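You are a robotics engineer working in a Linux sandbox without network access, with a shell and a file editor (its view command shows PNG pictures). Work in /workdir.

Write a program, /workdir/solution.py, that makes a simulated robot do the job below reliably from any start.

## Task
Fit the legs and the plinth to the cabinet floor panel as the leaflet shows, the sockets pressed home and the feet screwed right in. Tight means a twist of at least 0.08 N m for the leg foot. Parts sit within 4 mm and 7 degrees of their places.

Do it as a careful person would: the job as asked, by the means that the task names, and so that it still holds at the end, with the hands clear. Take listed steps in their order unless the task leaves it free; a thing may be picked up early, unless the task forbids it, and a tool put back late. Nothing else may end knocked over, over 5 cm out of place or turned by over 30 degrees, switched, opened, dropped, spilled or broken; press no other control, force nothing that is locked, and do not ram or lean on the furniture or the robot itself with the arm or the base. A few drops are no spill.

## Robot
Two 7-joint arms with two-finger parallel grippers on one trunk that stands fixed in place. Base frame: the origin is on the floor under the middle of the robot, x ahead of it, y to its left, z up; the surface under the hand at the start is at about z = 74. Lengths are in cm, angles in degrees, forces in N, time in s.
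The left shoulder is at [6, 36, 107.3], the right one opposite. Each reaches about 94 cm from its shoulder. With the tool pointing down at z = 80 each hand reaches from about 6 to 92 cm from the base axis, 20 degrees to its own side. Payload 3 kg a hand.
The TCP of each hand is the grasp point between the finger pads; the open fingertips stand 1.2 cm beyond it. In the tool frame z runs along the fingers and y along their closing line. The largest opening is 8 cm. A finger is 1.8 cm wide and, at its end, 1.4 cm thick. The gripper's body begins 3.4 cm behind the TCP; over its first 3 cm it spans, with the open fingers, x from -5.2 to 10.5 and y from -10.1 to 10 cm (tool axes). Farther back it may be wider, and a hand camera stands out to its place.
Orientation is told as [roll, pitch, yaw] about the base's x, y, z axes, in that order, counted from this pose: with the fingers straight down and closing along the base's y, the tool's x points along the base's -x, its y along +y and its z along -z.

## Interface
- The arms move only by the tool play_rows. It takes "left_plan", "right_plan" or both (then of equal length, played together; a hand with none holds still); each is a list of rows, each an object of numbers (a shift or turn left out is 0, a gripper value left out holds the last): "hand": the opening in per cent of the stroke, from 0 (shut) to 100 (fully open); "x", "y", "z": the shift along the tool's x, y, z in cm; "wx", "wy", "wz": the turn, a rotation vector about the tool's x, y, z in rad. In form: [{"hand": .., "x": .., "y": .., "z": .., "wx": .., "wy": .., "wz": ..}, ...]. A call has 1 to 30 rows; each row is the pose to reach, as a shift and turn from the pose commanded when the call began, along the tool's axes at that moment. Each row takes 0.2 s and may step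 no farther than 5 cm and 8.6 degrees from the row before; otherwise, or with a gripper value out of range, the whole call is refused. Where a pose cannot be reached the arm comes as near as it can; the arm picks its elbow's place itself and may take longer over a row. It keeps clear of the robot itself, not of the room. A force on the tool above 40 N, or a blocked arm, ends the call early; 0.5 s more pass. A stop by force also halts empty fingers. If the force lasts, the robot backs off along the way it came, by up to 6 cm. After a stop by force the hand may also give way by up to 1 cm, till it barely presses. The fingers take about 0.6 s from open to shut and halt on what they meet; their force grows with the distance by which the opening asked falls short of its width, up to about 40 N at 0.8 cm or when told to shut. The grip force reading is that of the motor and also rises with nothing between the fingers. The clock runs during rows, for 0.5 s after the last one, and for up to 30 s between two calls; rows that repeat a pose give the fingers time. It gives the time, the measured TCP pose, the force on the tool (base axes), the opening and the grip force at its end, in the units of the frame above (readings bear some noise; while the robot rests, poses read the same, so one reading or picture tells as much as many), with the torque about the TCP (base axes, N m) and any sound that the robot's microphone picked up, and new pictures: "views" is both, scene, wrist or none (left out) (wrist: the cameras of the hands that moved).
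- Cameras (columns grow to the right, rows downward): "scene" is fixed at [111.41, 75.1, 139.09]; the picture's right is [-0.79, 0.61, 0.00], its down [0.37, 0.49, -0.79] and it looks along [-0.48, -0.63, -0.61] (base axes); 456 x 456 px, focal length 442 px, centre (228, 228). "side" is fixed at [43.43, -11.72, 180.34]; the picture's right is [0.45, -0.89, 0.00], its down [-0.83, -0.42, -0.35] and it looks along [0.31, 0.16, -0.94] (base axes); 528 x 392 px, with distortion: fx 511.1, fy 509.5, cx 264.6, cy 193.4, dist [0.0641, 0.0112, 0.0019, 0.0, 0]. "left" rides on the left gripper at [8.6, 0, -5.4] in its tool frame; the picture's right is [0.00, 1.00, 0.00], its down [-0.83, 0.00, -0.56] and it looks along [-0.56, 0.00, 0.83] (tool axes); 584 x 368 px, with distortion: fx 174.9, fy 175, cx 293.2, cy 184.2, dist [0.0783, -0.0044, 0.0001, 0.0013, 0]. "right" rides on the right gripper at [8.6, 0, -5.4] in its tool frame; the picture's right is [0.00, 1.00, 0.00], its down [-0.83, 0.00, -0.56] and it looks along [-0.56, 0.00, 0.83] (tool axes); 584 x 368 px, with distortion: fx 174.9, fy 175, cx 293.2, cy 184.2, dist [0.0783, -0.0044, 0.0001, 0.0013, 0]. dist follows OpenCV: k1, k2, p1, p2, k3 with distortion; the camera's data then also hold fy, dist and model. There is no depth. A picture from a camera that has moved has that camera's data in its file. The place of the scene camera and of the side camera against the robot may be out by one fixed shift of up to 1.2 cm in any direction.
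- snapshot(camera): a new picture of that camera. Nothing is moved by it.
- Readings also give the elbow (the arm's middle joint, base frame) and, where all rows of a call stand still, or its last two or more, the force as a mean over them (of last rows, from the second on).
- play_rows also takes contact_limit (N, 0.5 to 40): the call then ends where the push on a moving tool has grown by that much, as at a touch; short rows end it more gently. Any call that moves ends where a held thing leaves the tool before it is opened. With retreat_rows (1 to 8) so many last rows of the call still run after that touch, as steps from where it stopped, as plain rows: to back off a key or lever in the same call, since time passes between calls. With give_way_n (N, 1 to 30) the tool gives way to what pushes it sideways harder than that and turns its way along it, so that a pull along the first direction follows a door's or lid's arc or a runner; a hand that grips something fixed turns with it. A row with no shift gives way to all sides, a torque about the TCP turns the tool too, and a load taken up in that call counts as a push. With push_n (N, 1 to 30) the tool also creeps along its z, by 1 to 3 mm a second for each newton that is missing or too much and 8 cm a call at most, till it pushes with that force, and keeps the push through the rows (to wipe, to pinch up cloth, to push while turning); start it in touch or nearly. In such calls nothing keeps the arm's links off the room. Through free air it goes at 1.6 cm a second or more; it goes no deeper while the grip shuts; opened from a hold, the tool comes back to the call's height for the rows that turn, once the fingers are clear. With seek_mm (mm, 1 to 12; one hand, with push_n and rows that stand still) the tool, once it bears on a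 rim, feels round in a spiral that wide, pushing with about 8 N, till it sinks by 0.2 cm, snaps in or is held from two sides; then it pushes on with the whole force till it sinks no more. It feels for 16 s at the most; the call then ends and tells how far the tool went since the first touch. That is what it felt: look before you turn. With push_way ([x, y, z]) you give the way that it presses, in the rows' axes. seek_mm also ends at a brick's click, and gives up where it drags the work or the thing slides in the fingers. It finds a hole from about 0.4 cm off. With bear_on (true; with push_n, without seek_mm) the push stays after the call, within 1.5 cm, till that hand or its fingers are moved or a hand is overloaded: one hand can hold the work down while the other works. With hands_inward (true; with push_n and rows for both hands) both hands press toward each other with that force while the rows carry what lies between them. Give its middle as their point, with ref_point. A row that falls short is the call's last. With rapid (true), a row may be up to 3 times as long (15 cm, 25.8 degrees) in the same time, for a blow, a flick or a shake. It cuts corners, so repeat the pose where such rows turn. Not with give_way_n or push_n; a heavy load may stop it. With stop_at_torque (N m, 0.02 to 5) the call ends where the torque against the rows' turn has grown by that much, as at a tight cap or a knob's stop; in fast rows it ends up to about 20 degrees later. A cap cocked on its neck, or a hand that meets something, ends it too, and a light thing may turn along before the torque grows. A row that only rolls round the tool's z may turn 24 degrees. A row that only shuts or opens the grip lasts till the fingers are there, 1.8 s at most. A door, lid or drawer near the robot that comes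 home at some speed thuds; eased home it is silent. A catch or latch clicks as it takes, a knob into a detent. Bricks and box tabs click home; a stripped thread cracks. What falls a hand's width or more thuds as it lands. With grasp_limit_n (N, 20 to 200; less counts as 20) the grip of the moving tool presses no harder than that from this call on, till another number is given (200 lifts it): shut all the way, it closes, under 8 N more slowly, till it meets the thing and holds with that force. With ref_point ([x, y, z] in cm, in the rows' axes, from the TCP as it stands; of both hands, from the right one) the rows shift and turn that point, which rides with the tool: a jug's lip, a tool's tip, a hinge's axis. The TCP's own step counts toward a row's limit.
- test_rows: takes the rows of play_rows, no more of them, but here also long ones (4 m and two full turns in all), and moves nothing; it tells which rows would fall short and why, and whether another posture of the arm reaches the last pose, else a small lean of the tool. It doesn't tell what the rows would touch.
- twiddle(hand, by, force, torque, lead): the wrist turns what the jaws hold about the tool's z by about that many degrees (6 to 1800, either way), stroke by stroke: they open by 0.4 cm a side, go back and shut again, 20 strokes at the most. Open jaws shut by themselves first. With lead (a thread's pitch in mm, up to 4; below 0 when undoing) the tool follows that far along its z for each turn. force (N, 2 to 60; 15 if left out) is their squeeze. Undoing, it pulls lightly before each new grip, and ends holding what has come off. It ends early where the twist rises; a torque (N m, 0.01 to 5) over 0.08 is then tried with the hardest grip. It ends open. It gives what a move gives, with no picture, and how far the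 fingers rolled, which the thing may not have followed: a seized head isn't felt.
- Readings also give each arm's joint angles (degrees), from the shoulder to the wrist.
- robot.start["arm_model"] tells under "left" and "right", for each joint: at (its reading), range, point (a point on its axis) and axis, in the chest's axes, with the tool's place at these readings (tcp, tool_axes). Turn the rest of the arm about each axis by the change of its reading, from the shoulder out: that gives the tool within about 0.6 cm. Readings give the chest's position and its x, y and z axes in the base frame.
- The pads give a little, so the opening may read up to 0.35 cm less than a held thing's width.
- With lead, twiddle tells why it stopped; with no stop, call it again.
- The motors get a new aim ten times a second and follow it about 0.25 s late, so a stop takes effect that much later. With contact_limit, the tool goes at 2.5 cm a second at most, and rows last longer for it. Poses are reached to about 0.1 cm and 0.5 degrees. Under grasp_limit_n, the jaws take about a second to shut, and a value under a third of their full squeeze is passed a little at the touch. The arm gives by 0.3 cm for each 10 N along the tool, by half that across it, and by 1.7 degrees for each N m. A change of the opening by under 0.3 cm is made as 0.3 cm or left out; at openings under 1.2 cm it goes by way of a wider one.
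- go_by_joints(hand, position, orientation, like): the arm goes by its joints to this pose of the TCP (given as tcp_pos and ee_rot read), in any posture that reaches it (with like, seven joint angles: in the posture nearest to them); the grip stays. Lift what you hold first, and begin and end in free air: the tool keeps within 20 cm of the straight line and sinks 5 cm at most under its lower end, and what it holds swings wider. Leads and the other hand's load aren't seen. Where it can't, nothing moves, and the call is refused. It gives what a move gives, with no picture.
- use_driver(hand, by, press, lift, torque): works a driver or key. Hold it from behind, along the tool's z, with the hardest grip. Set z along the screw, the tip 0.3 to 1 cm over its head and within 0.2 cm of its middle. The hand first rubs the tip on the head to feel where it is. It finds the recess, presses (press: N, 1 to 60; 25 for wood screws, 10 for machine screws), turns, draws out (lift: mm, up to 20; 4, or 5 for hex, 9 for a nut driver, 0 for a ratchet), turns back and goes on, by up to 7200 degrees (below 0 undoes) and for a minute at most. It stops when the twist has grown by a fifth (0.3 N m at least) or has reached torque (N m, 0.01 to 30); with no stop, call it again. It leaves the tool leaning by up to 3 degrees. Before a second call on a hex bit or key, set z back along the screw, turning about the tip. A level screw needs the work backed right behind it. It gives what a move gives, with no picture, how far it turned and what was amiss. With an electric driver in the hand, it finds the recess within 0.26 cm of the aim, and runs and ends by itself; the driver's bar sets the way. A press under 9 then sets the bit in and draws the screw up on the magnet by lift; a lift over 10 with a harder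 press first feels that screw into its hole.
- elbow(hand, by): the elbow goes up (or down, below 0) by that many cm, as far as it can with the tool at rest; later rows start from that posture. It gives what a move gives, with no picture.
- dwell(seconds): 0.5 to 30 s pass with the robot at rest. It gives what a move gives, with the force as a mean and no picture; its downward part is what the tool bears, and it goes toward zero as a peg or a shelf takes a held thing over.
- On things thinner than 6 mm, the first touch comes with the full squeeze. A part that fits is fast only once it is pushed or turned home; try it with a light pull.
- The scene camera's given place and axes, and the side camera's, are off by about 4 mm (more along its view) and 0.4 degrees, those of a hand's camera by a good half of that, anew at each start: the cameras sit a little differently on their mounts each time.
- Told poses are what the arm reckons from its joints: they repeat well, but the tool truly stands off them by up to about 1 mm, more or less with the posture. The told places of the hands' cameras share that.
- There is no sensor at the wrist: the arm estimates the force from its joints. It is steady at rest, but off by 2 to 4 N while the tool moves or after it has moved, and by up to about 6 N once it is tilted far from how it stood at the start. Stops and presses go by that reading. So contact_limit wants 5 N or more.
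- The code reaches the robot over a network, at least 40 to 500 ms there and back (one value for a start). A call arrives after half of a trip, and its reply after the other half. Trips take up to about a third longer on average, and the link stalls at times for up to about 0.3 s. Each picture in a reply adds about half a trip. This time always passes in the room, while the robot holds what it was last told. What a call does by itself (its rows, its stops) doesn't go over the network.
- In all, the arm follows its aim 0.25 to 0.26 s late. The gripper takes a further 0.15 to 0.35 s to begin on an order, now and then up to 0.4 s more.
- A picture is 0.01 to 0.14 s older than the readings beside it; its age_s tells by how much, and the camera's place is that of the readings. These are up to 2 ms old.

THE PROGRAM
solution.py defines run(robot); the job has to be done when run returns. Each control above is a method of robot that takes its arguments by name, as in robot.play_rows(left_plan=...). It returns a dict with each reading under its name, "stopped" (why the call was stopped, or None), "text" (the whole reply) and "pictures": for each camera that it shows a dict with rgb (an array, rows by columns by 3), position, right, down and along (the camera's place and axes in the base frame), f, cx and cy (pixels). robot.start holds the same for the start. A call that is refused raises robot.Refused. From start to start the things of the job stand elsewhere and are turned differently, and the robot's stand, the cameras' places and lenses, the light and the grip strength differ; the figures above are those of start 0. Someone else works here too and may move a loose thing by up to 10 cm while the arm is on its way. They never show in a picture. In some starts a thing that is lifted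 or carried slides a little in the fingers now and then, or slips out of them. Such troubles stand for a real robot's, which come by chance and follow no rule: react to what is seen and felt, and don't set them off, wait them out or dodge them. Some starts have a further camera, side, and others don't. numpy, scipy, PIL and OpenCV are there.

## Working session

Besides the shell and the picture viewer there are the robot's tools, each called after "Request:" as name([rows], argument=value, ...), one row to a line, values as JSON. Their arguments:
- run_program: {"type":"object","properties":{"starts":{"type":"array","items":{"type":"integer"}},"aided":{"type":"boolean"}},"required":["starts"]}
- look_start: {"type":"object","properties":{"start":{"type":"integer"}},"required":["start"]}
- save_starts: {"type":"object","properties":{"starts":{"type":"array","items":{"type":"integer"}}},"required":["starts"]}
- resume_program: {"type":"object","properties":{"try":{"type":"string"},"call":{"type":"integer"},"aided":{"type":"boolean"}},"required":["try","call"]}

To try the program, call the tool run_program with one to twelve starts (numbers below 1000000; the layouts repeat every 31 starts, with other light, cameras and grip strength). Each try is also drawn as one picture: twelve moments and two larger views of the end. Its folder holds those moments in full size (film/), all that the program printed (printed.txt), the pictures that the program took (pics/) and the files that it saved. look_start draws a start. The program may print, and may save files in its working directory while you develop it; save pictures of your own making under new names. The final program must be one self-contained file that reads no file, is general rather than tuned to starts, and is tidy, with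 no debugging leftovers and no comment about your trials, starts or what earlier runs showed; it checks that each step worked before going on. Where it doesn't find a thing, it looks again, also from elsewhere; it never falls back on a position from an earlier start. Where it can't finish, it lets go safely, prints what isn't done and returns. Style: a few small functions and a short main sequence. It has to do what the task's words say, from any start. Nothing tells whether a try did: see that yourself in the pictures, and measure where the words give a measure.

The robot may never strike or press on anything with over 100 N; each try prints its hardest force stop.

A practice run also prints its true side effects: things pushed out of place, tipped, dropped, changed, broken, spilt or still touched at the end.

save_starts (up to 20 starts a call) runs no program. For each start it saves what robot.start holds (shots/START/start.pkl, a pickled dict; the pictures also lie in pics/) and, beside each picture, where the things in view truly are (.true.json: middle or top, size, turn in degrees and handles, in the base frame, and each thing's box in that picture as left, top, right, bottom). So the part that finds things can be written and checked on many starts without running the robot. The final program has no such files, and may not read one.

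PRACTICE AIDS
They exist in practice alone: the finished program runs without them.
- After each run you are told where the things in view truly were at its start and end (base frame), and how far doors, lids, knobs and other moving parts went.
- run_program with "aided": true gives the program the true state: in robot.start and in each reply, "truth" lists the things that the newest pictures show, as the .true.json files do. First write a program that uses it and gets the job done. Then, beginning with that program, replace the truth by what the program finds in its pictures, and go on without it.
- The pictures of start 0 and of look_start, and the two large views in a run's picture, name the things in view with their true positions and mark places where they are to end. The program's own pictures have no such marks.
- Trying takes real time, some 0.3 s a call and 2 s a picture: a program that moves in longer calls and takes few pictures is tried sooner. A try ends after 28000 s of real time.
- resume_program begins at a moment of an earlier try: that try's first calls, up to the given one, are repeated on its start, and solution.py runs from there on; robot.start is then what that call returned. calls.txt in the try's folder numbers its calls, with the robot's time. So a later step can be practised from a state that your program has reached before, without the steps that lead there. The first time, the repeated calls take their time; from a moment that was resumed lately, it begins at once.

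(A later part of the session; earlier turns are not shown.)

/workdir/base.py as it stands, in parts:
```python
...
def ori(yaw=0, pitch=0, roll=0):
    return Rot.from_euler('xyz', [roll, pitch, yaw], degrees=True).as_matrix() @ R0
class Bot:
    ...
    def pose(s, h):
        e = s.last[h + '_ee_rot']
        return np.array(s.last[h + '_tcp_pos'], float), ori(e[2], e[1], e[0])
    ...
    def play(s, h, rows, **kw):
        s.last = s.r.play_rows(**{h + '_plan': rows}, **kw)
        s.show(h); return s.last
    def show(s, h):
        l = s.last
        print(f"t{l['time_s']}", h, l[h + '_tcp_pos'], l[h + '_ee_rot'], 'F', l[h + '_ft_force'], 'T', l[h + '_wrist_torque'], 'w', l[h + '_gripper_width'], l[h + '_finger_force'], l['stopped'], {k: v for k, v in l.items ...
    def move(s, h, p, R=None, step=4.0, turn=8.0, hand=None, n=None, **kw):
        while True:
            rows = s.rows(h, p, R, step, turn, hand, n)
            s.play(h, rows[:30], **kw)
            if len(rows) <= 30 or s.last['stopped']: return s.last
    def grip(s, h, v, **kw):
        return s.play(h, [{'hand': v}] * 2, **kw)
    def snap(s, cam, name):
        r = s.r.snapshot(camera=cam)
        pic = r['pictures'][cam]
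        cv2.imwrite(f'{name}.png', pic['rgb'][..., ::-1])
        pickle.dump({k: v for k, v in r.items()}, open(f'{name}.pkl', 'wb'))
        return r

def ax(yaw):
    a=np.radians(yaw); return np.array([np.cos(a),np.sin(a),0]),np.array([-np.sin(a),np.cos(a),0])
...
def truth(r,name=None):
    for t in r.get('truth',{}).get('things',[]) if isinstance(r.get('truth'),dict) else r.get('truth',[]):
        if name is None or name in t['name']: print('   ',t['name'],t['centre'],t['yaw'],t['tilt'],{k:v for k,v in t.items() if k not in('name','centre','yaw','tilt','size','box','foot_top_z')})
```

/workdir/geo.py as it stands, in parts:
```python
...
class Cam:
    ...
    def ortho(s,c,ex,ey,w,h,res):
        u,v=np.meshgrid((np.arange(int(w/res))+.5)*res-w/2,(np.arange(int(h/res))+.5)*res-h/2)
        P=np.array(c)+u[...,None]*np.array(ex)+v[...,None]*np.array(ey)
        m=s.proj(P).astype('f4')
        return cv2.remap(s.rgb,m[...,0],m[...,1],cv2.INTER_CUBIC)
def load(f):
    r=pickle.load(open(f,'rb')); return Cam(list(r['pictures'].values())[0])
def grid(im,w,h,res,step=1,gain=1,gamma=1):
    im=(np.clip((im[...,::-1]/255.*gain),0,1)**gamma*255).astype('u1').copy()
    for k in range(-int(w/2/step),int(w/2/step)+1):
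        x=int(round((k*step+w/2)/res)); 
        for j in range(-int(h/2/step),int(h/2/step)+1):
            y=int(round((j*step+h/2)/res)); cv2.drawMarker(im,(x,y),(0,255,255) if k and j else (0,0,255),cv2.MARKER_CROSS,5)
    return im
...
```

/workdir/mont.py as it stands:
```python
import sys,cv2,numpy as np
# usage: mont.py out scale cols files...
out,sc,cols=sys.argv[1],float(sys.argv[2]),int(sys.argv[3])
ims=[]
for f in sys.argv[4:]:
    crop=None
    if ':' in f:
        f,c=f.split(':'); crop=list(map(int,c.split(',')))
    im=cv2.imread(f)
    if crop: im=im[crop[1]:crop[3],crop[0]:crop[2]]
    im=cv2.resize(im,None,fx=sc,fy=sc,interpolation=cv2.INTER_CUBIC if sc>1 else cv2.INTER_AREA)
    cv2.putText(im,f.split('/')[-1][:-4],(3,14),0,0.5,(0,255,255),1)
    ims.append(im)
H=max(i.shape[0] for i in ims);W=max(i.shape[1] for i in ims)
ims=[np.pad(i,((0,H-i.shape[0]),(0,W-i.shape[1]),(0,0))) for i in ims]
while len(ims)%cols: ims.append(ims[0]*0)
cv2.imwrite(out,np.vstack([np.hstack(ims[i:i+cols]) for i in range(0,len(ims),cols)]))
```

```bash
cd /workdir; d=runs/006_start0; grep -v "^    " $d/printed.txt | head -36 | cut -c1-330;  python3 mont.py v/a.png 2 2 $d/t{0,1,2,3}.png:120,60,470,340
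```

```text
t88.6 left [59.67, 18.77, 77.73] [0.1, 0.1, 93.9] F [-11.7, 1.2, 29.3] T [0.08, 0.13, 0.16] w 4.15 40.1 None {}
t90.0 left [59.67, 18.78, 77.71] [0.0, 0.2, 93.9] F [-12.9, 1.6, 31.6] T [0.02, 0.1, 0.15] w 4.15 40.6 None {}
t92.4 left [59.66, 18.79, 77.71] [0.0, 0.2, 93.9] F [0.7, 0.3, -0.5] T [0.13, -0.02, 0.16] w 5.47 0.0 None {}
t93.8 left [59.73, 18.73, 84.46] [0.0, -0.5, 93.9] F [0.0, 0.6, -1.6] T [0.01, -0.06, -0.12] w 5.47 0.0 None {}
t95.8 left [74.19, 33.69, 83.93] [0.1, 0.3, 100.0] F [-0.4, -0.3, 2.0] T [0.05, -0.17, 0.0] w 5.47 0.0 None {}
t97.1 left [74.25, 33.7, 78.33] [0.2, -0.1, 100.0] F [0.9, 1.6, -0.9] T [-0.12, 0.09, 0.0] w 5.47 0.1 None {}
t98.2 left [74.17, 33.73, 78.28] [-0.3, -0.1, 100.0] F [-0.3, -0.4, -2.0] T [0.17, -0.04, -0.13] w 5.47 0.0 None {}
t100.2 left [74.17, 33.79, 78.27] [-0.2, -0.1, 100.0] F [-0.4, -0.5, -1.9] T [0.22, -0.11, -0.14] w 4.15 40.1 None {}
t101.4 left [74.13, 33.69, 85.0] [-0.2, -0.1, 100.1] F [0.0, 0.8, -1.3] T [-0.07, -0.06, -0.05] w 4.15 40.2 None {}
t104.7 left [60.81, 1.26, 83.89] [0.0, 0.0, 94.1] F [1.4, 1.9, 0.1] T [-0.24, 0.06, 0.03] w 4.15 39.9 None {}
t105.8 left [60.88, 1.16, 79.11] [0.2, 0.1, 94.1] F [0.0, -0.3, -1.3] T [0.03, -0.11, -0.01] w 4.15 40.1 None {}
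t106.8 left [60.86, 1.17, 79.1] [0.2, 0.1, 94.6] F [-0.3, 0.9, -1.8] T [-0.01, -0.12, -0.09] w 4.15 40.2 None {}
t112.0 left [60.91, 1.46, 78.21] [0.3, 0.0, 94.6] F [-0.8, -0.9, -0.1] T [-0.14, -0.22, 0.1] w 4.15 39.7 stopped in row 10 (left hand): it sank and bears again, or is held from two sides; the commanded pose is now the measured one {'the left tool went since the first touch': [-0.03, 0.28, -0.57]}
95.8, -26.9]
right_elbow: [12.0, -5.52, 117.19]
left joints allow a turn about the tool's z of: [360.0, -10.0]
the left tool went since the first touch: [-0.03, 0.28, -0.57]
chest position: [0.01, 0.01, 107.29]
chest axes: [[1.0, 0.0, 0.0], [0.0, 1.0, 0.0], [0.0, 0.0, 1.0]]
stopped in row 10 (left hand): it sank and bears again, or is held from two sides; the commanded pose is now the measured one
t114.8 left [61.02, 1.41, 77.61] [0.7, 0.2, 94.7] F [-9.1, 5.9, 29.0] T [-0.09, 0.41, 0.1] w 4.15 40.4 None {'heard': 'snap'}
t116.2 left [61.02, 1.41, 77.6] [0.4, 0.2, 94.7] F [-11.0, 6.3, 29.0] T [-0.03, -0.15, 0.27] w 4.15 40.0 None {}
t117.9 left [57.68, 1.15, 77.47] [-0.7, 0.4, 93.8] F [10.5, 0.5, 21.2] T [0.43, 0.07, 0.08] w 4.15 39.7 None {}
t120.3 left [57.65, 1.15, 77.47] [-0.7, 0.3, 93.7] F [0.4, 0.8, 0.4] T [-0.06, -0.02, 0.06] w 5.45 0.0 None {}
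t121.9 left [56.93, 1.15, 81.75] [-0.1, -0.2, 94.1] F [-0.5, -0.8, -1.7] T [0.2, -0.25, -0.16] w 5.45 0.0 None {'left hand out of reach, approached as far as the arm can': 'row 2 (row 2: the arm would meet the other arm; short by 1.1 cm and 0.0 degrees)'}
t125.2 left [61.95, 25.06, 100.02] [0.1, -0.1, -0.3] F [0.4, 0.0, -0.8] T [0.06, -0.1, -0.02] w 7.94 0.0 None {}
t127.7 right [78.0, -18.11, 95.02] [-0.1, -24.8, 20.0] F [3.6, -1.5, -0.2] T [0.09, 0.19, 0.01] w 4.8 0.1 None {}
t129.2 right [86.55, -13.9, 89.96] [-0.1, -24.9, 20.0] F [3.3, -1.2, 0.6] T [0.02, 0.2, 0.12] w 4.8 0.1 None {}
t130.2 right [86.43, -13.77, 90.12] [0.1, -25.2, 19.9] F [3.1, -1.4, 0.2] T [0.03, 0.19, 0.11] w 4.8 0.0 None {}
t131.8 right [86.56, -13.96, 84.58] [0.1, -25.3, 19.9] F [2.6, 0.0, -0.3] T [-0.13, 0.15, 0.08] w 4.8 0.1 None {}
t132.7 right [86.45, -13.91, 84.53] [-0.2, -24.7, 20.0] F [2.1, -0.3, -0.3] T [-0.03, 0.06, 0.11] w 4.8 0.2 None {}
t134.3 right [86.46, -13.9, 84.54] [-0.2, -24.7, 20.1] F [1.9, -0.5, -0.5] T [-0.02, 0.01, 0.1] w 3.19 40.7 None {}
t136.1 right [86.53, -13.98, 90.02] [0.1, -25.2, 19.9] F [1.7, -1.1, 0.8] T [0.09, 0.15, 0.08] w 3.19 39.7 None {}
t138.4 right [67.95, -2.02, 100.01] [0.2, -25.0, 20.0] F [2.2, -1.8, -1.7] T [0.04, 0.08, 0.03] w 3.19 40.2 None {}
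t141.8 left [64.01, 19.97, 96.0] [-0.2, -0.1, -69.8] F [0.3, -0.4, 1.3] T [0.06, -0.05, 0.03] w 7.94 0.0 None {}
t143.6 left [65.02, 13.98, 90.1] [0.3, -40.3, -70.3] F [0.7, 2.0, -0.9] T [-0.23, 0.04, -0.21] w 7.94 0.1 None {}
```

View /workdir/v/a.png

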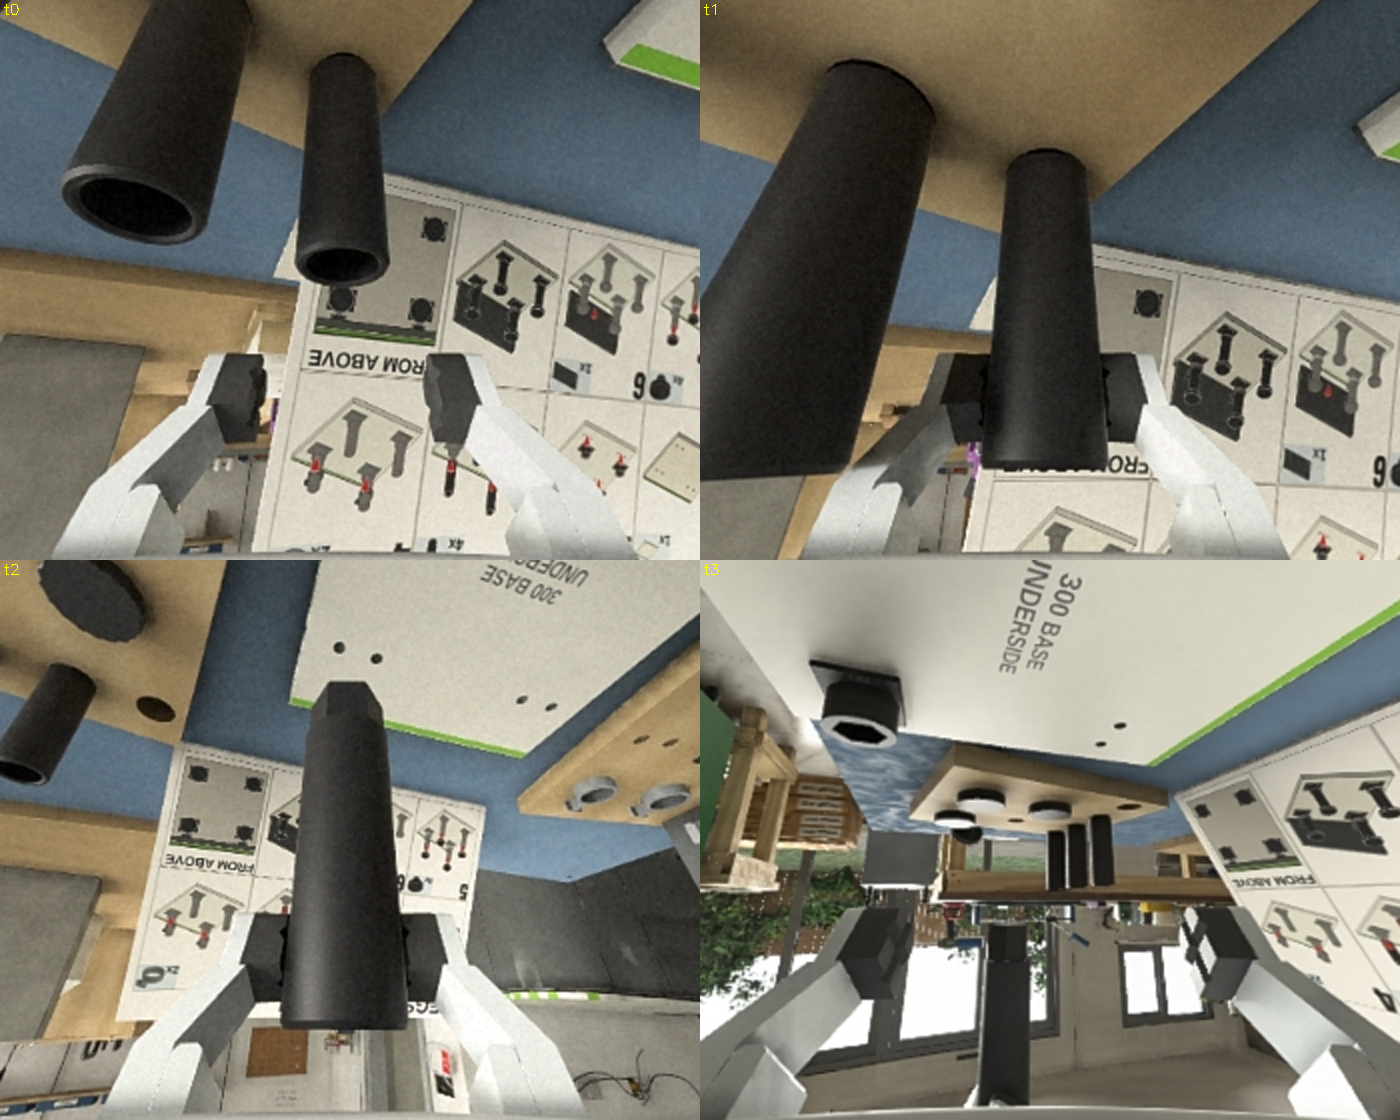

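```bash
cd /workdir; cat > t4.py <<'E'
from geo import *
d='runs/006_start0/'
c=load(d+'t2.pkl'); ex,ey=ax(20)
a=grid(c.ortho([68,-2,91.5],ey,[0,0,-1],6,6,0.015),6,6,0.015,gamma=.5)
c=load(d+'t3.pkl'); ex,ey=ax(-80)
b=grid(c.ortho([68,-2,91.5],ey,[0,0,-1],6,6,0.015),6,6,0.015,gamma=.5)
c=load('runs/004_start0/s2.pkl'); ex,ey=ax(70)
e=grid(c.ortho([66.3,10.1,96.5],ey,[0,0,-1],6,6,0.015),6,6,0.015,gamma=.5)
c=load('runs/003_start0/feet0.pkl'); 
f=grid(c.ortho([68.9,-35,76],[1,0,0],[0,-.87,-.5],6,6,0.015),6,6,0.015,gamma=.5)
cv2.imwrite('v/a.png',np.hstack([a,b,e,f]))
E
python3 t4.py; tail -2 runs/006_start0/calls.txt
cat > e5.py <<'E'
def tl(az,tilt):
    return ori(az,-tilt)
def down(b,h,d,n=3,**kw):
    v=b.pose(h)[1].T@np.array([0,0,-d])
    return b.play(h,[dict(zip('xyz',map(float,v)))]*n,**kw)
def run(robot):
    b = Bot(robot)
    b.move('left',[64,25,100],ori(-70,0))
    b.move('left',[58,36,100],ori(0,0))
    b.last=robot.go_by_joints(hand='right',position=[62,-10,100],orientation=[0,-25,32],like=[15,3,5,121,0,55,20]); b.show('right'); print(b.last['right_joint angles'])
    p=np.array([57.7,1.0,78.4+10.2])
    for k in range(2): b.move('right',p+Z*3,tl(32,25))
    for k in range(2): b.move('right',p+Z*0.3,tl(32,25))
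    truth(b.snap('right','t0'),'tube')
    for k in range(20):
        down(b,'right',0.2)
        if b.last['right_ft_force'][2]>20 or b.last['stopped']: break
    truth(b.snap('right','t1'),'tube')
E
cat base.py e5.py > solution.py
```

```text
94 143.6 s play_rows
95 143.8 s snapshot
```

View /workdir/v/a.png

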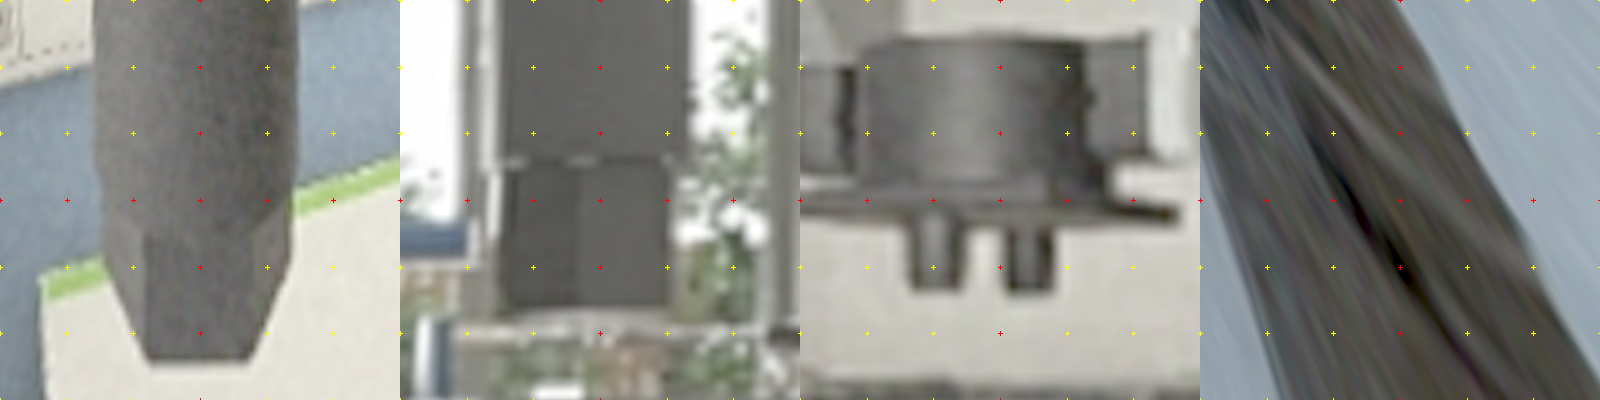

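Request:
resume_program(try="006_start0", call=94, aided=true)

```text
start 0: the program ran to its end; ended at 183 s after 28 calls; force stops 0; side effects: ul tube0 is still touched; picture: runs/007_start0/film.png
truly, at the start (base frame, cm): cabinet floor panel middle [69.9, 10.8, 74.9], turned -86.0 degrees; leg tube middle [86.5, -13.9, 80.2], turned -100.0 degrees; leg tube middle [85.4, -19.8, 80.2], turned -100.0 degrees; leg tube middle [84.3, -25.7, 80.2], turned -100.0 degrees; leg tube middle [83.2, -31.6, 80.2], turned -100.0 degrees; plinth clip middle [81.3, 44.1, 77.1], turned -80.0 degrees; plinth clip middle [82.9, 35.3, 77.1], turned -80.0 degrees; plinth middle [72.7, 49.7, 83.6], turned 10.0 degrees; leg socket middle [64.7, 41.1, 77.1], turned -80.0 degrees; leg foot middle [67.5, -14.5, 76.1], turned -100.0 degrees; leg socket middle [66.3, 32.2, 77.1], turned -80.0 degrees; leg foot middle [68.9, -35.0, 75.8], turned -85.0 degrees; leg socket middle [72.5, 42.5, 77.1], turned -80.0 degrees; leg foot middle [76.4, -16.1, 76.1], turned -100.0 degrees; leg socket middle [74.2, 33.7, 77.1], turned -80.0 degrees; leg foot middle [65.7, -24.3, 76.1], turned -123.0 degrees
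truly, at the end (base frame, cm): cabinet floor panel middle [67.1, 10.2, 74.9], turned -88.0 degrees; leg tube middle [57.7, 1.1, 82.0], turned -88.0 degrees; leg tube middle [85.4, -19.8, 80.2], turned -100.0 degrees; leg tube middle [84.3, -25.7, 80.2], turned -100.0 degrees; leg tube middle [83.2, -31.6, 80.2], turned -100.0 degrees; plinth clip middle [81.3, 44.1, 77.1], turned -80.0 degrees; plinth clip middle [82.9, 35.3, 77.1], turned -80.0 degrees; plinth middle [72.7, 49.7, 83.6], turned 10.0 degrees; leg socket middle [64.7, 41.1, 77.1], turned -80.0 degrees; leg foot middle [67.5, -14.5, 76.1], turned -100.0 degrees; leg socket middle [57.1, 18.6, 76.6], turned -88.0 degrees; leg foot middle [68.9, -35.0, 75.8], turned -85.0 degrees; leg socket middle [72.5, 42.5, 77.1], turned -80.0 degrees; leg foot middle [76.4, -16.1, 76.1], turned -100.0 degrees; leg socket middle [57.7, 1.0, 76.6], turned -88.0 degrees; leg foot middle [65.7, -24.3, 76.1], turned -123.0 degrees
7, 1.0, 84.6] -88.0 0 {}
    leg tube [85.4, -19.8, 80.2] -100.0 0 {}
    leg tube [84.3, -25.7, 80.2] -100.0 0 {}
    leg tube [83.2, -31.6, 80.2] -100.0 0 {}
t158.2 right [57.72, 1.02, 88.72] [0.1, -25.0, 31.9] F [2.5, -0.9, -0.7] T [0.11, 0.21, 0.06] w 3.19 39.8 None {}
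t159.6 right [57.72, 1.0, 88.53] [0.1, -25.0, 31.9] F [2.0, -0.5, 0.5] T [0.05, 0.23, 0.04] w 3.19 39.1 None {}
t160.9 right [57.72, 1.03, 88.32] [0.1, -25.0, 31.9] F [2.6, -0.2, 1.0] T [0.0, 0.25, 0.05] w 3.19 39.9 None {}
t162.3 right [57.72, 1.01, 88.12] [0.1, -24.8, 31.9] F [1.5, -1.0, 1.9] T [-0.05, 0.31, 0.05] w 3.19 40.0 None {}
t163.7 right [57.7, 1.0, 87.88] [0.0, -24.9, 31.9] F [2.1, -0.3, 0.5] T [-0.05, 0.28, 0.09] w 3.19 39.8 None {}
t165.0 right [57.69, 1.02, 87.71] [0.1, -25.0, 31.9] F [2.7, -1.5, 0.0] T [0.06, 0.29, 0.12] w 3.19 40.2 None {}
t166.4 right [57.67, 1.01, 87.59] [0.1, -25.0, 31.9] F [2.9, -0.6, -0.7] T [0.03, 0.25, 0.06] w 3.19 39.8 None {}
t167.8 right [57.67, 1.03, 87.32] [0.1, -24.9, 31.9] F [2.5, -0.1, 0.8] T [-0.1, 0.26, 0.02] w 3.19 40.1 None {}
t169.1 right [57.74, 0.99, 87.11] [0.3, -24.9, 31.9] F [1.1, -0.2, 0.4] T [0.09, 0.33, 0.04] w 3.19 40.0 None {}
t170.5 right [57.69, 0.99, 86.89] [0.1, -25.0, 31.9] F [2.1, -0.6, 0.1] T [0.03, 0.2, 0.05] w 3.19 40.0 None {}
t171.9 right [57.71, 1.0, 86.78] [0.1, -25.0, 31.9] F [2.1, -0.2, 0.3] T [-0.01, 0.21, 0.01] w 3.19 40.0 None {}
t173.2 right [57.71, 1.03, 86.48] [0.1, -24.9, 31.9] F [0.6, -0.3, 0.4] T [-0.08, 0.09, -0.01] w 3.19 39.9 None {}
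t174.6 right [57.71, 1.0, 86.41] [0.1, -25.0, 31.9] F [1.1, -0.5, 0.3] T [0.02, 0.12, 0.05] w 3.19 39.8 None {}
t176.0 right [57.74, 1.02, 86.37] [0.1, -24.9, 31.9] F [0.1, -0.7, 4.5] T [-0.09, 0.17, 0.0] w 3.19 39.7 None {}
t177.3 right [57.76, 1.05, 86.37] [0.0, -24.8, 32.1] F [-1.5, -0.9, 8.5] T [-0.1, 0.31, 0.04] w 3.19 40.0 None {}
t178.7 right [57.75, 1.06, 86.33] [-0.1, -24.9, 32.1] F [-1.3, -2.7, 11.5] T [-0.13, 0.27, 0.06] w 3.19 39.7 None {}
t180.1 right [57.76, 1.08, 86.33] [-0.1, -24.9, 32.1] F [-2.0, -3.3, 15.3] T [-0.21, 0.31, 0.03] w 3.19 40.2 None {}
t181.4 right [57.8, 1.09, 86.33] [-0.1, -25.0, 32.2] F [-3.9, -3.1, 18.6] T [-0.19, 0.35, 0.06] w 3.19 40.1 None {}
t182.8 right [57.78, 1.09, 86.33] [-0.1, -25.2, 32.1] F [-2.6, -3.7, 22.5] T [-0.17, 0.35, 0.06] w 3.19 40.4 None {}
    leg tube [57.7, 1.1, 82.0] -88.0 0 {}
    leg tube [85.4, -19.8, 80.2] -100.0 0 {}
    leg tube [84.3, -25.7, 80.2] -100.0 0 {}
    leg tube [83.2, -31.6, 80.2] -100.0 0 {}
```

```bash
cd /workdir; cat >> base.py <<'E'
def tl(az,tilt):
    return ori(az,-tilt)
def down(b,h,d,n=3,**kw):
    v=b.pose(h)[1].T@np.array([0,0,-d])
    return b.play(h,[dict(zip('xyz',map(float,v)))]*n,**kw)
E
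cat > e6.py <<'E'
def run(robot):
    b = Bot(robot)
    down(b,'right',-0.9)
    b.grip('right',60)
    b.move('right',[57.7,1,94])
    b.move('right',[67.5,-14.5,90],ori(0),hand=88)
    for k in range(2): b.move('right',[67.5,-14.5,81],ori(0))
    b.snap('right','f0')
    for k in range(2): b.move('right',[67.5,-14.5,77.75],ori(0))
    b.grip('right',0)
    b.move('right',[67.5,-14.5,95],ori(0))
    b.snap('right','f1')
    b.move('right',[64,-2,95],ori(0))
    b.move('left',[64,20,96],ori(-70,0))
    b.move('left',[62,12,90],ori(-80,-45))
    b.snap('left','f2')
    b.move('left',[64,25,100],ori(-70,0))
    b.move('left',[58,36,100],ori(0,0))
    for k in range(2): b.move('right',[57.7,1.05,91.6],ori(0))
    b.snap('right','f3')
    for k in range(20):
        down(b,'right',0.2)
        if b.last['right_ft_force'][2]>5 or b.last['stopped']: break
    truth(b.snap('right','f4'),'foot')
    for k in range(4):
        b.last=robot.twiddle(hand='right',by=360,force=15,lead=3); b.show('right')
        truth(b.snap('right',f'g{k}'),'foot')
    print(b.last['text'])
E
cat base.py e6.py > solution.py; tail -2 runs/007_start0/calls.txt
```

```text
121 182.8 s play_rows
122 183.0 s snapshot
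```

Request:
resume_program(try="007_start0", call=121, aided=true)

```text
start 0: the program ran to its end; ended at 346 s after 37 calls; force stops 0; side effects: none; picture: runs/008_start0/film.png
truly, at the start (base frame, cm): cabinet floor panel middle [69.9, 10.8, 74.9], turned -86.0 degrees; leg tube middle [86.5, -13.9, 80.2], turned -100.0 degrees; leg tube middle [85.4, -19.8, 80.2], turned -100.0 degrees; leg tube middle [84.3, -25.7, 80.2], turned -100.0 degrees; leg tube middle [83.2, -31.6, 80.2], turned -100.0 degrees; plinth clip middle [81.3, 44.1, 77.1], turned -80.0 degrees; plinth clip middle [82.9, 35.3, 77.1], turned -80.0 degrees; plinth middle [72.7, 49.7, 83.6], turned 10.0 degrees; leg socket middle [64.7, 41.1, 77.1], turned -80.0 degrees; leg foot middle [67.5, -14.5, 76.1], turned -100.0 degrees; leg socket middle [66.3, 32.2, 77.1], turned -80.0 degrees; leg foot middle [68.9, -35.0, 75.8], turned -85.0 degrees; leg socket middle [72.5, 42.5, 77.1], turned -80.0 degrees; leg foot middle [76.4, -16.1, 76.1], turned -100.0 degrees; leg socket middle [74.2, 33.7, 77.1], turned -80.0 degrees; leg foot middle [65.7, -24.3, 76.1], turned -123.0 degrees
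truly, at the end (base frame, cm): cabinet floor panel middle [67.1, 10.2, 74.9], turned -88.0 degrees; leg tube middle [57.7, 1.0, 82.0], turned -90.0 degrees; leg tube middle [85.4, -19.8, 80.2], turned -100.0 degrees; leg tube middle [84.3, -25.7, 80.2], turned -100.0 degrees; leg tube middle [83.2, -31.6, 80.2], turned -100.0 degrees; plinth clip middle [81.3, 44.1, 77.1], turned -80.0 degrees; plinth clip middle [82.9, 35.3, 77.1], turned -80.0 degrees; plinth middle [72.7, 49.7, 83.6], turned 10.0 degrees; leg socket middle [64.7, 41.1, 77.1], turned -80.0 degrees; leg foot middle [57.7, 1.0, 87.4], turned -95.0 degrees; leg socket middle [57.1, 18.6, 76.6], turned -88.0 degrees; leg foot middle [68.9, -35.0, 75.8], turned -85.0 degrees; leg socket middle [72.5, 42.5, 77.1], turned -80.0 degrees; leg foot middle [76.4, -16.1, 76.1], turned -100.0 degrees; leg socket middle [57.7, 1.0, 76.6], turned -88.0 degrees; leg foot middle [65.7, -24.3, 76.1], turned -123.0 degrees
{}
t222.1 right [57.79, 1.08, 90.56] [0.0, 0.0, -0.2] F [0.7, -0.1, 4.3] T [-0.09, 0.12, 0.02] w 5.23 39.7 None {}
t223.5 right [57.8, 1.09, 90.56] [0.0, 0.0, -0.2] F [0.2, -0.6, 7.8] T [-0.15, 0.16, 0.01] w 5.23 40.2 None {}
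    leg foot [57.8, 1.1, 88.9] -101.0 0 {}
    leg foot [68.9, -35.0, 75.8] -85.0 55 {}
    leg foot [76.4, -16.1, 76.1] -100.0 0 {}
    leg foot [65.7, -24.3, 76.1] -123.0 0 {}
t252.9 right [57.7, 1.08, 90.46] [-0.3, -0.1, -0.2] F [1.2, -0.4, 0.3] T [-0.09, 0.05, -0.02] w 6.65 0.0 None {'fingers rolled': 360.0, 'strokes': 4}
    leg foot [57.7, 1.1, 88.6] -98.0 0 {}
    leg foot [68.9, -35.0, 75.8] -85.0 55 {}
    leg foot [76.4, -16.1, 76.1] -100.0 0 {}
    leg foot [65.7, -24.3, 76.1] -123.0 0 {}
t283.7 right [57.71, 1.15, 90.09] [-0.7, -0.1, -0.1] F [1.0, -0.4, 0.2] T [0.03, 0.03, 0.01] w 6.67 0.0 None {'fingers rolled': 360.0, 'strokes': 4}
    leg foot [57.7, 1.0, 88.2] -98.0 0 {}
    leg foot [68.9, -35.0, 75.8] -85.0 55 {}
    leg foot [76.4, -16.1, 76.1] -100.0 0 {}
    leg foot [65.7, -24.3, 76.1] -123.0 0 {}
t314.4 right [57.7, 1.06, 89.77] [-1.2, 0.1, -0.2] F [0.2, -1.1, -0.2] T [0.13, -0.01, 0.13] w 6.67 0.2 None {'fingers rolled': 360.0, 'strokes': 4}
    leg foot [57.7, 1.0, 87.8] -97.0 0 {}
    leg foot [68.9, -35.0, 75.8] -85.0 55 {}
    leg foot [76.4, -16.1, 76.1] -100.0 0 {}
    leg foot [65.7, -24.3, 76.1] -123.0 0 {}
t345.2 right [57.73, 1.28, 89.44] [-1.7, 0.5, -0.4] F [1.4, -0.3, 0.2] T [-0.07, 0.19, 0.0] w 6.67 0.0 None {'fingers rolled': 360.0, 'strokes': 4}
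    leg foot [57.7, 1.0, 87.4] -95.0 0 {}
    leg foot [68.9, -35.0, 75.8] -85.0 55 {}
    leg foot [76.4, -16.1, 76.1] -100.0 0 {}
    leg foot [65.7, -24.3, 76.1] -123.0 0 {}
time_s: 345.2
left_tcp_pos: [58.02, 35.96, 99.92]
left_ee_rot: [0.1, 0.1, -0.3]
left_ft_force: [0.1, 0.7, 0.0]
left_mean force: [0.05, 0.63, -0.09]
left_wrist_torque: [-0.03, 0.02, 0.04]
left_gripper_width: 7.94
left_finger_force: 0.0
left_joint angles: [-4.4, 0.4, 4.5, 129.4, -0.2, 50.4, -0.1]
left_elbow: [14.5, 35.99, 138.81]
right_tcp_pos: [57.73, 1.28, 89.44]
right_ee_rot: [-1.7, 0.5, -0.4]
right_ft_force: [1.4, -0.3, 0.2]
right_mean force: [1.41, -0.23, 0.04]
right_wrist_torque: [-0.07, 0.19, 0.0]
right_gripper_width: 6.67
right_finger_force: 0.0
right_joint angles: [35.4, 28.2, 0.6, 106.0, -1.9, 47.1, 37.6]
right_elbow: [24.09, -23.1, 131.19]
chest position: [0.01, -0.01, 107.31]
chest axes: [[1.0, 0.0, 0.0], [0.0, 1.0, 0.0], [0.0, 0.0, 1.0]]
fingers rolled: 360.0
strokes: 4
```

```bash
cd /workdir; d=runs/008_start0; tail -3 $d/calls.txt; python3 mont.py v/a.png 2 3 $d/{f0,f1,f2,f3,f4,g3}.png:150,120,430,340
cat > e7.py <<'E'
def run(robot):
    b = Bot(robot)
    b.move('right',[57.7,1.0,89.2],ori(0))
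    for k in range(2):
        b.last=robot.twiddle(hand='right',by=360,force=15,lead=4,torque=0.2); b.show('right')
        truth(b.snap('right',f'g{k}'),'foot')
    b.move('right',[57.7,1.0,95],ori(0))
    b.move('right',[78,-18,95],tl(20,25),hand=60)
    for k in range(2): b.move('right',[85.4,-19.8,90],tl(20,25))
    for k in range(2): b.move('right',[85.4,-19.8,84.6],tl(20,25))
    b.grip('right',0)
    b.move('right',[85.4,-19.8,100],tl(20,25))
    b.move('left',[58,45,100],ori(0,0))
    p=np.array([57.1,18.6,78.4+10.2])
    b.move('right',p+Z*12,tl(32,25))
    for k in range(2): b.move('right',p+Z*0.5,tl(32,25))
    down(b,'right',3,n=1,contact_limit=8)
    down(b,'right',-0.2)
    b.grip('right',60)
    b.move('right',p+Z*10,tl(32,25))
    b.move('right',[55,-25,100],ori(0))
    b.move('left',[82.9,34.5,95],ori(100),hand=70)
    ex,ey=ax(10); q=np.array([82.9,35.3,77.7])-ex*0.87
    for k in range(2): b.move('left',q+Z*3,ori(10),hand=70)
    for k in range(2): b.move('left',q,ori(10))
    b.grip('left',0)
    b.move('left',q+Z*16,ori(10))
    truth(b.snap('left','c0'),'clip')
    for k in range(2): b.move('left',[57.1,18.6,89.6],ori(2))
    truth(b.snap('left','c1'),'clip')
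    for k in range(20):
        down(b,'left',0.4)
        if b.last['left_ft_force'][2]>8 or b.last['stopped']: break
    truth(b.snap('left','c2'),'clip')
E
cat base.py e7.py > solution.py
```

```text
156 314.6 s snapshot
157 345.2 s twiddle
158 345.4 s snapshot
```

View /workdir/v/a.png

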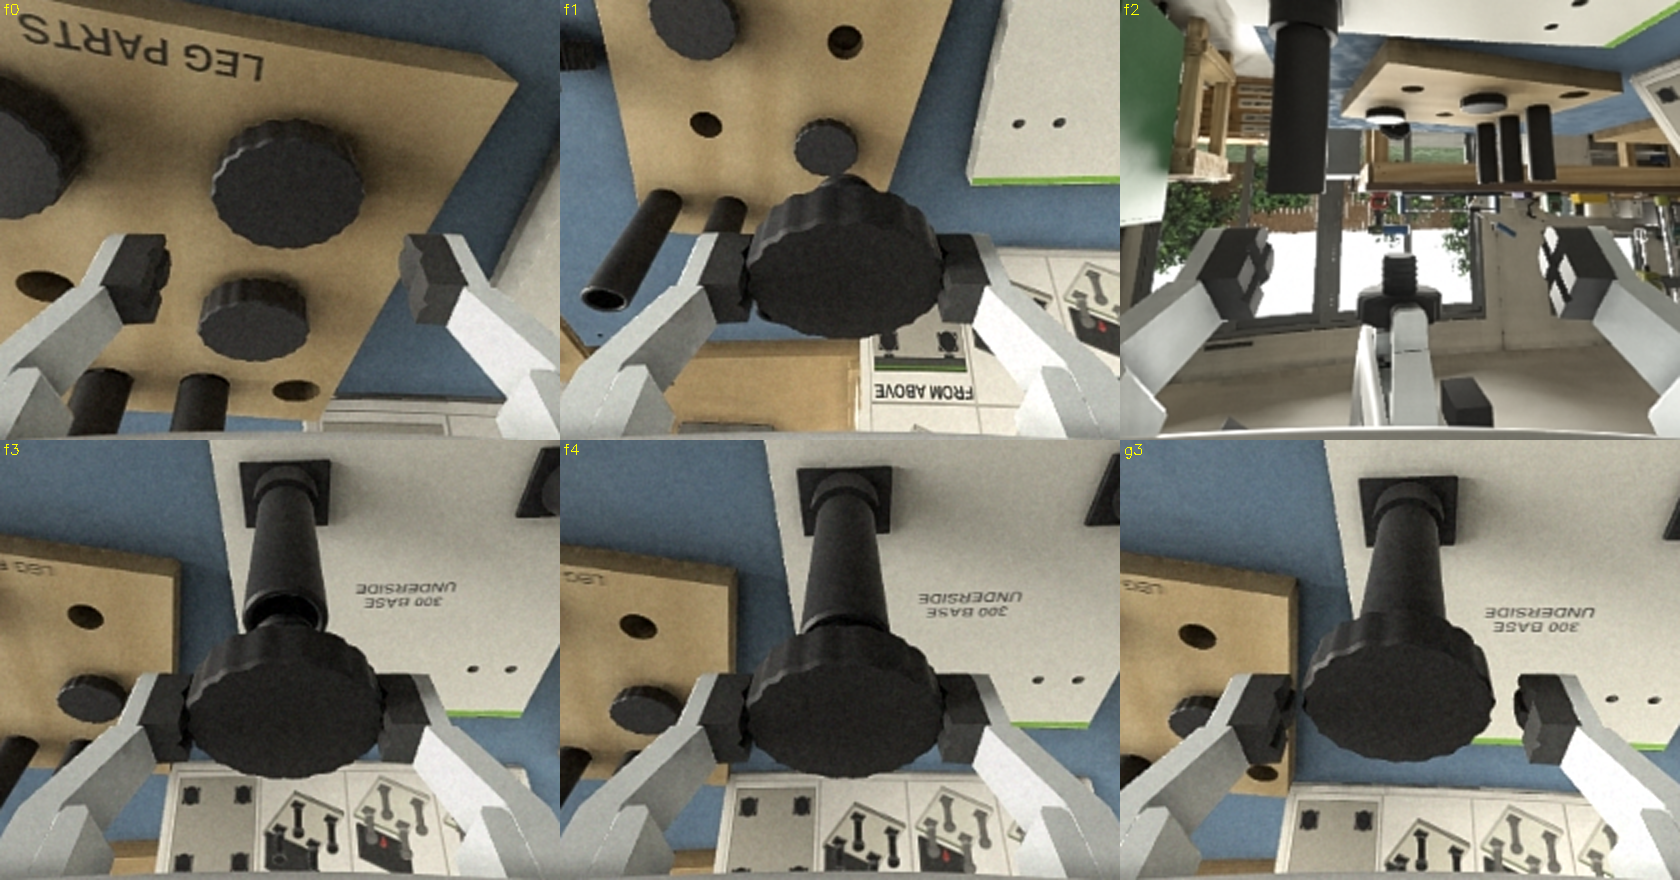

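Request:
resume_program(try="008_start0", call=157, aided=true)

```text
start 0: the program ran to its end; ended at 441 s after 48 calls; force stops 1, the hardest at 40 N; side effects: ul clip1 is still touched; ul tube1 is still touched; picture: runs/009_start0/film.png
truly, at the start (base frame, cm): cabinet floor panel middle [69.9, 10.8, 74.9], turned -86.0 degrees; leg tube middle [86.5, -13.9, 80.2], turned -100.0 degrees; leg tube middle [85.4, -19.8, 80.2], turned -100.0 degrees; leg tube middle [84.3, -25.7, 80.2], turned -100.0 degrees; leg tube middle [83.2, -31.6, 80.2], turned -100.0 degrees; plinth clip middle [81.3, 44.1, 77.1], turned -80.0 degrees; plinth clip middle [82.9, 35.3, 77.1], turned -80.0 degrees; plinth middle [72.7, 49.7, 83.6], turned 10.0 degrees; leg socket middle [64.7, 41.1, 77.1], turned -80.0 degrees; leg foot middle [67.5, -14.5, 76.1], turned -100.0 degrees; leg socket middle [66.3, 32.2, 77.1], turned -80.0 degrees; leg foot middle [68.9, -35.0, 75.8], turned -85.0 degrees; leg socket middle [72.5, 42.5, 77.1], turned -80.0 degrees; leg foot middle [76.4, -16.1, 76.1], turned -100.0 degrees; leg socket middle [74.2, 33.7, 77.1], turned -80.0 degrees; leg foot middle [65.7, -24.3, 76.1], turned -123.0 degrees
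truly, at the end (base frame, cm): cabinet floor panel middle [67.1, 10.2, 74.9], turned -88.0 degrees; leg tube middle [57.7, 1.1, 82.0], turned -90.0 degrees; leg tube middle [57.1, 18.6, 82.0], turned -88.0 degrees; leg tube middle [84.3, -25.7, 80.2], turned -101.0 degrees; leg tube middle [83.2, -31.6, 80.2], turned -100.0 degrees; plinth clip middle [81.3, 44.1, 77.1], turned -80.0 degrees; plinth clip middle [58.1, 18.7, 83.8], turned -88.0 degrees; plinth middle [72.7, 49.7, 83.6], turned 10.0 degrees; leg socket middle [64.7, 41.1, 77.1], turned -80.0 degrees; leg foot middle [57.7, 1.1, 87.4], turned -103.0 degrees; leg socket middle [57.1, 18.6, 76.6], turned -88.0 degrees; leg foot middle [68.9, -35.0, 75.8], turned -85.0 degrees; leg socket middle [72.5, 42.5, 77.1], turned -80.0 degrees; leg foot middle [76.4, -16.1, 76.1], turned -100.0 degrees; leg socket middle [57.7, 1.1, 76.6], turned -88.0 degrees; leg foot middle [65.7, -24.3, 76.1], turned -123.0 degrees
1, the hardest at 40 N'}
t421.0 left [57.14, 18.64, 89.68] [0.0, -0.1, 2.3] F [0.8, -1.2, 1.1] T [0.19, -0.06, -0.07] w 4.03 40.1 None {'stops so far': '1, the hardest at 40 N'}
    plinth clip [81.3, 44.1, 77.1] -80.0 0 {}
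    plinth clip [58.0, 18.7, 89.1] -88.0 0 {}
t422.8 left [57.16, 18.64, 89.19] [0.0, -0.1, 2.3] F [0.5, 0.5, -0.6] T [-0.02, -0.04, 0.06] w 4.03 40.1 None {'stops so far': '1, the hardest at 40 N'}
t424.1 left [57.16, 18.63, 88.8] [0.0, -0.1, 2.3] F [1.5, -1.0, -1.3] T [0.26, 0.06, 0.1] w 4.03 39.9 None {'stops so far': '1, the hardest at 40 N'}
t425.5 left [57.16, 18.62, 88.44] [0.0, -0.1, 2.3] F [-0.1, -1.4, -0.4] T [0.19, -0.15, 0.1] w 4.03 39.8 None {'stops so far': '1, the hardest at 40 N'}
t426.9 left [57.17, 18.63, 88.02] [0.0, -0.1, 2.3] F [1.5, 0.4, 1.0] T [-0.03, 0.02, 0.18] w 4.03 39.6 None {'stops so far': '1, the hardest at 40 N'}
t428.2 left [57.16, 18.63, 87.58] [0.0, -0.1, 2.3] F [-0.1, -0.4, 0.9] T [0.05, -0.07, 0.12] w 4.03 40.1 None {'stops so far': '1, the hardest at 40 N'}
t429.6 left [57.16, 18.61, 87.27] [0.0, -0.1, 2.3] F [-0.8, -1.5, 0.9] T [0.27, -0.21, -0.03] w 4.03 39.8 None {'stops so far': '1, the hardest at 40 N'}
t430.9 left [57.18, 18.61, 86.81] [0.0, -0.1, 2.3] F [-0.7, -2.3, -1.0] T [0.27, -0.17, 0.2] w 4.03 40.0 None {'stops so far': '1, the hardest at 40 N'}
t432.3 left [57.18, 18.64, 86.44] [0.0, -0.1, 2.3] F [-1.1, -0.7, -1.4] T [0.03, -0.19, 0.19] w 4.03 40.0 None {'stops so far': '1, the hardest at 40 N'}
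t433.7 left [57.17, 18.65, 86.04] [0.0, -0.1, 2.3] F [-0.8, -0.4, -0.4] T [0.05, -0.14, 0.11] w 4.03 40.1 None {'stops so far': '1, the hardest at 40 N'}
t435.1 left [57.14, 18.64, 85.64] [0.0, -0.1, 2.3] F [-0.4, -0.8, 0.0] T [0.1, -0.17, 0.06] w 4.03 39.6 None {'stops so far': '1, the hardest at 40 N'}
t436.4 left [57.17, 18.63, 85.22] [0.0, -0.1, 2.3] F [-0.2, 0.6, -0.6] T [-0.09, -0.06, 0.03] w 4.03 40.3 None {'stops so far': '1, the hardest at 40 N'}
t437.8 left [57.16, 18.64, 84.86] [0.0, -0.1, 2.3] F [0.3, 1.8, -1.4] T [-0.12, 0.05, 0.18] w 4.03 39.6 None {'stops so far': '1, the hardest at 40 N'}
t439.2 left [57.19, 18.65, 84.42] [0.0, -0.1, 2.3] F [-0.4, -0.6, -1.1] T [0.11, -0.15, 0.19] w 4.03 40.4 None {'stops so far': '1, the hardest at 40 N'}
t440.5 left [57.24, 18.62, 84.41] [0.0, -0.2, 2.2] F [-1.6, 0.2, 8.1] T [0.06, 0.04, 0.12] w 4.03 39.6 None {'stops so far': '1, the hardest at 40 N'}
    plinth clip [81.3, 44.1, 77.1] -80.0 0 {}
    plinth clip [58.1, 18.7, 83.8] -88.0 0 {}
```

```bash
cd /workdir; d=runs/009_start0; grep -v "^    " $d/printed.txt | head -28 | cut -c1-420 | sed "s/'stops so far': '1, the hardest at 40 N'//"; python3 mont.py v/a.png 2 3 $d/{c0,c1,c2}.png:150,120,430,340
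```

```text
t346.3 right [57.69, 1.04, 89.22] [-0.1, -0.1, 0.1] F [1.1, -0.6, -0.5] T [-0.1, 0.13, -0.04] w 6.67 0.3 None {}
t359.2 right [57.73, 1.01, 89.21] [-0.3, 0.0, -13.2] F [1.4, -0.2, 0.7] T [-0.04, 0.06, 0.03] w 6.7 0.1 the twist at the wrist rose to the torque asked for {'fingers rolled': 11.0, 'strokes': 2}
t372.6 right [57.71, 1.03, 89.22] [-0.4, 0.1, -18.5] F [1.2, -0.2, -0.3] T [-0.05, 0.11, 0.0] w 6.77 0.1 the twist at the wrist rose to the torque asked for {'fingers rolled': 2.0, 'strokes': 2}
t374.4 right [57.69, 1.01, 95.0] [0.1, -0.2, 0.3] F [0.1, -0.1, 0.3] T [-0.03, -0.12, -0.05] w 6.77 0.0 None {}
t377.3 right [77.85, -18.15, 94.84] [0.0, -24.7, 19.6] F [2.5, -0.9, 1.4] T [-0.03, 0.22, 0.02] w 4.78 0.1 None {}
t379.5 right [85.4, -19.79, 90.15] [-0.1, -25.0, 20.1] F [1.5, -1.2, 0.1] T [-0.02, 0.04, 0.08] w 4.78 0.1 None {}
t380.4 right [85.33, -19.83, 90.03] [-0.1, -25.0, 20.1] F [1.9, -0.1, 0.2] T [-0.09, 0.05, 0.04] w 4.78 0.0 None {}
t381.6 right [85.49, -19.74, 84.76] [0.2, -25.2, 20.0] F [1.2, -0.6, 1.2] T [0.04, 0.08, 0.09] w 4.78 0.1 None {}
t382.6 right [85.4, -19.92, 84.52] [0.1, -25.2, 20.1] F [2.0, 0.0, 3.3] T [-0.15, 0.13, 0.1] w 4.78 0.1 None {}
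t384.6 right [85.35, -19.87, 84.49] [0.0, -24.7, 19.7] F [1.8, 0.2, 1.4] T [-0.07, 0.15, 0.06] w 3.19 40.4 None {}
t386.2 right [85.35, -19.79, 99.88] [0.0, -24.8, 20.2] F [3.5, 0.2, -0.3] T [-0.08, 0.26, 0.11] w 3.19 40.0 None {}
t387.6 left [57.92, 45.03, 100.01] [-0.2, -0.3, 0.1] F [0.3, 0.5, 0.5] T [0.05, -0.13, -0.01] w 7.94 0.2 None {}
t390.8 right [57.21, 18.61, 100.46] [-0.1, -25.0, 32.0] F [2.3, -1.8, 0.5] T [0.08, 0.17, 0.08] w 3.19 40.5 None {}
t392.3 right [57.13, 18.64, 89.2] [0.0, -25.1, 32.0] F [1.5, -1.5, 0.3] T [0.08, 0.19, -0.01] w 3.19 40.4 None {}
t393.2 right [57.12, 18.63, 89.1] [0.0, -25.1, 32.0] F [1.2, -1.1, 1.1] T [-0.03, 0.2, 0.0] w 3.19 39.5 None {}
t395.2 right [57.1, 18.6, 86.31] [-0.3, -25.0, 32.1] F [1.1, -1.9, 3.4] T [-0.27, 0.06, -0.06] w 3.19 40.3 None {}
t396.6 right [57.1, 18.59, 86.31] [-0.2, -25.1, 32.1] F [1.9, -1.0, 0.2] T [-0.14, 0.01, -0.04] w 3.19 40.2 None {}
t398.1 right [57.1, 18.59, 86.31] [-0.2, -25.1, 32.1] F [1.5, -0.4, -0.1] T [-0.06, 0.02, -0.05] w 4.8 0.0 None {}
t400.5 right [57.11, 18.57, 98.5] [0.3, -25.0, 31.8] F [0.8, -0.5, 0.8] T [-0.08, 0.03, -0.09] w 4.8 0.0 None {}
t403.4 right [54.92, -24.99, 99.98] [0.2, -0.2, 0.0] F [1.0, 0.2, 0.9] T [-0.18, 0.08, 0.02] w 4.8 0.0 None {}
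t406.9 left [82.89, 34.43, 94.83] [0.1, 0.0, 100.2] F [0.4, 0.5, -1.1] T [0.02, -0.05, 0.03] w 5.54 0.0 None {}
t410.1 left [81.99, 35.24, 80.82] [-0.1, -0.1, 9.7] F [-0.7, -0.4, -0.9] T [0.11, -0.26, 0.09] w 5.54 0.0 None {}
t411.1 left [82.11, 35.11, 80.73] [-0.1, -0.1, 9.9] F [-0.9, 0.2, 0.3] T [0.04, -0.12, 0.08] w 5.54 0.1 None {}
t412.3 left [81.93, 35.13, 77.68] [0.2, 0.2, 9.9] F [1.3, -0.3, -1.0] T [0.07, 0.09, 0.05] w 5.54 0.0 stopped in row 1 (left hand): the force on the tool passed its limit at 40 N (the readings are from after the stop); the commanded pose is now the measured one {}
t413.3 left [82.09, 35.16, 77.71] [0.3, 0.2, 9.9] F [1.0, 1.1, -0.6] T [-0.22, 0.03, 0.03] w 5.54 0.0 None {}
t415.4 left [82.09, 35.16, 77.7] [0.3, 0.2, 9.9] F [1.1, 1.2, -0.5] T [-0.23, 0.05, 0.02] w 4.03 40.4 None {}
t417.1 left [82.0, 35.26, 93.64] [-0.1, 0.3, 9.9] F [-0.4, -1.6, -0.9] T [0.17, -0.2, -0.05] w 4.03 39.4 None {}
t420.1 left [57.12, 18.45, 89.56] [0.0, -0.1, 2.2] F [1.2, 0.7, 0.3] T [-0.07, 0.05, 0.0] w 4.03 40.0 None {}
```

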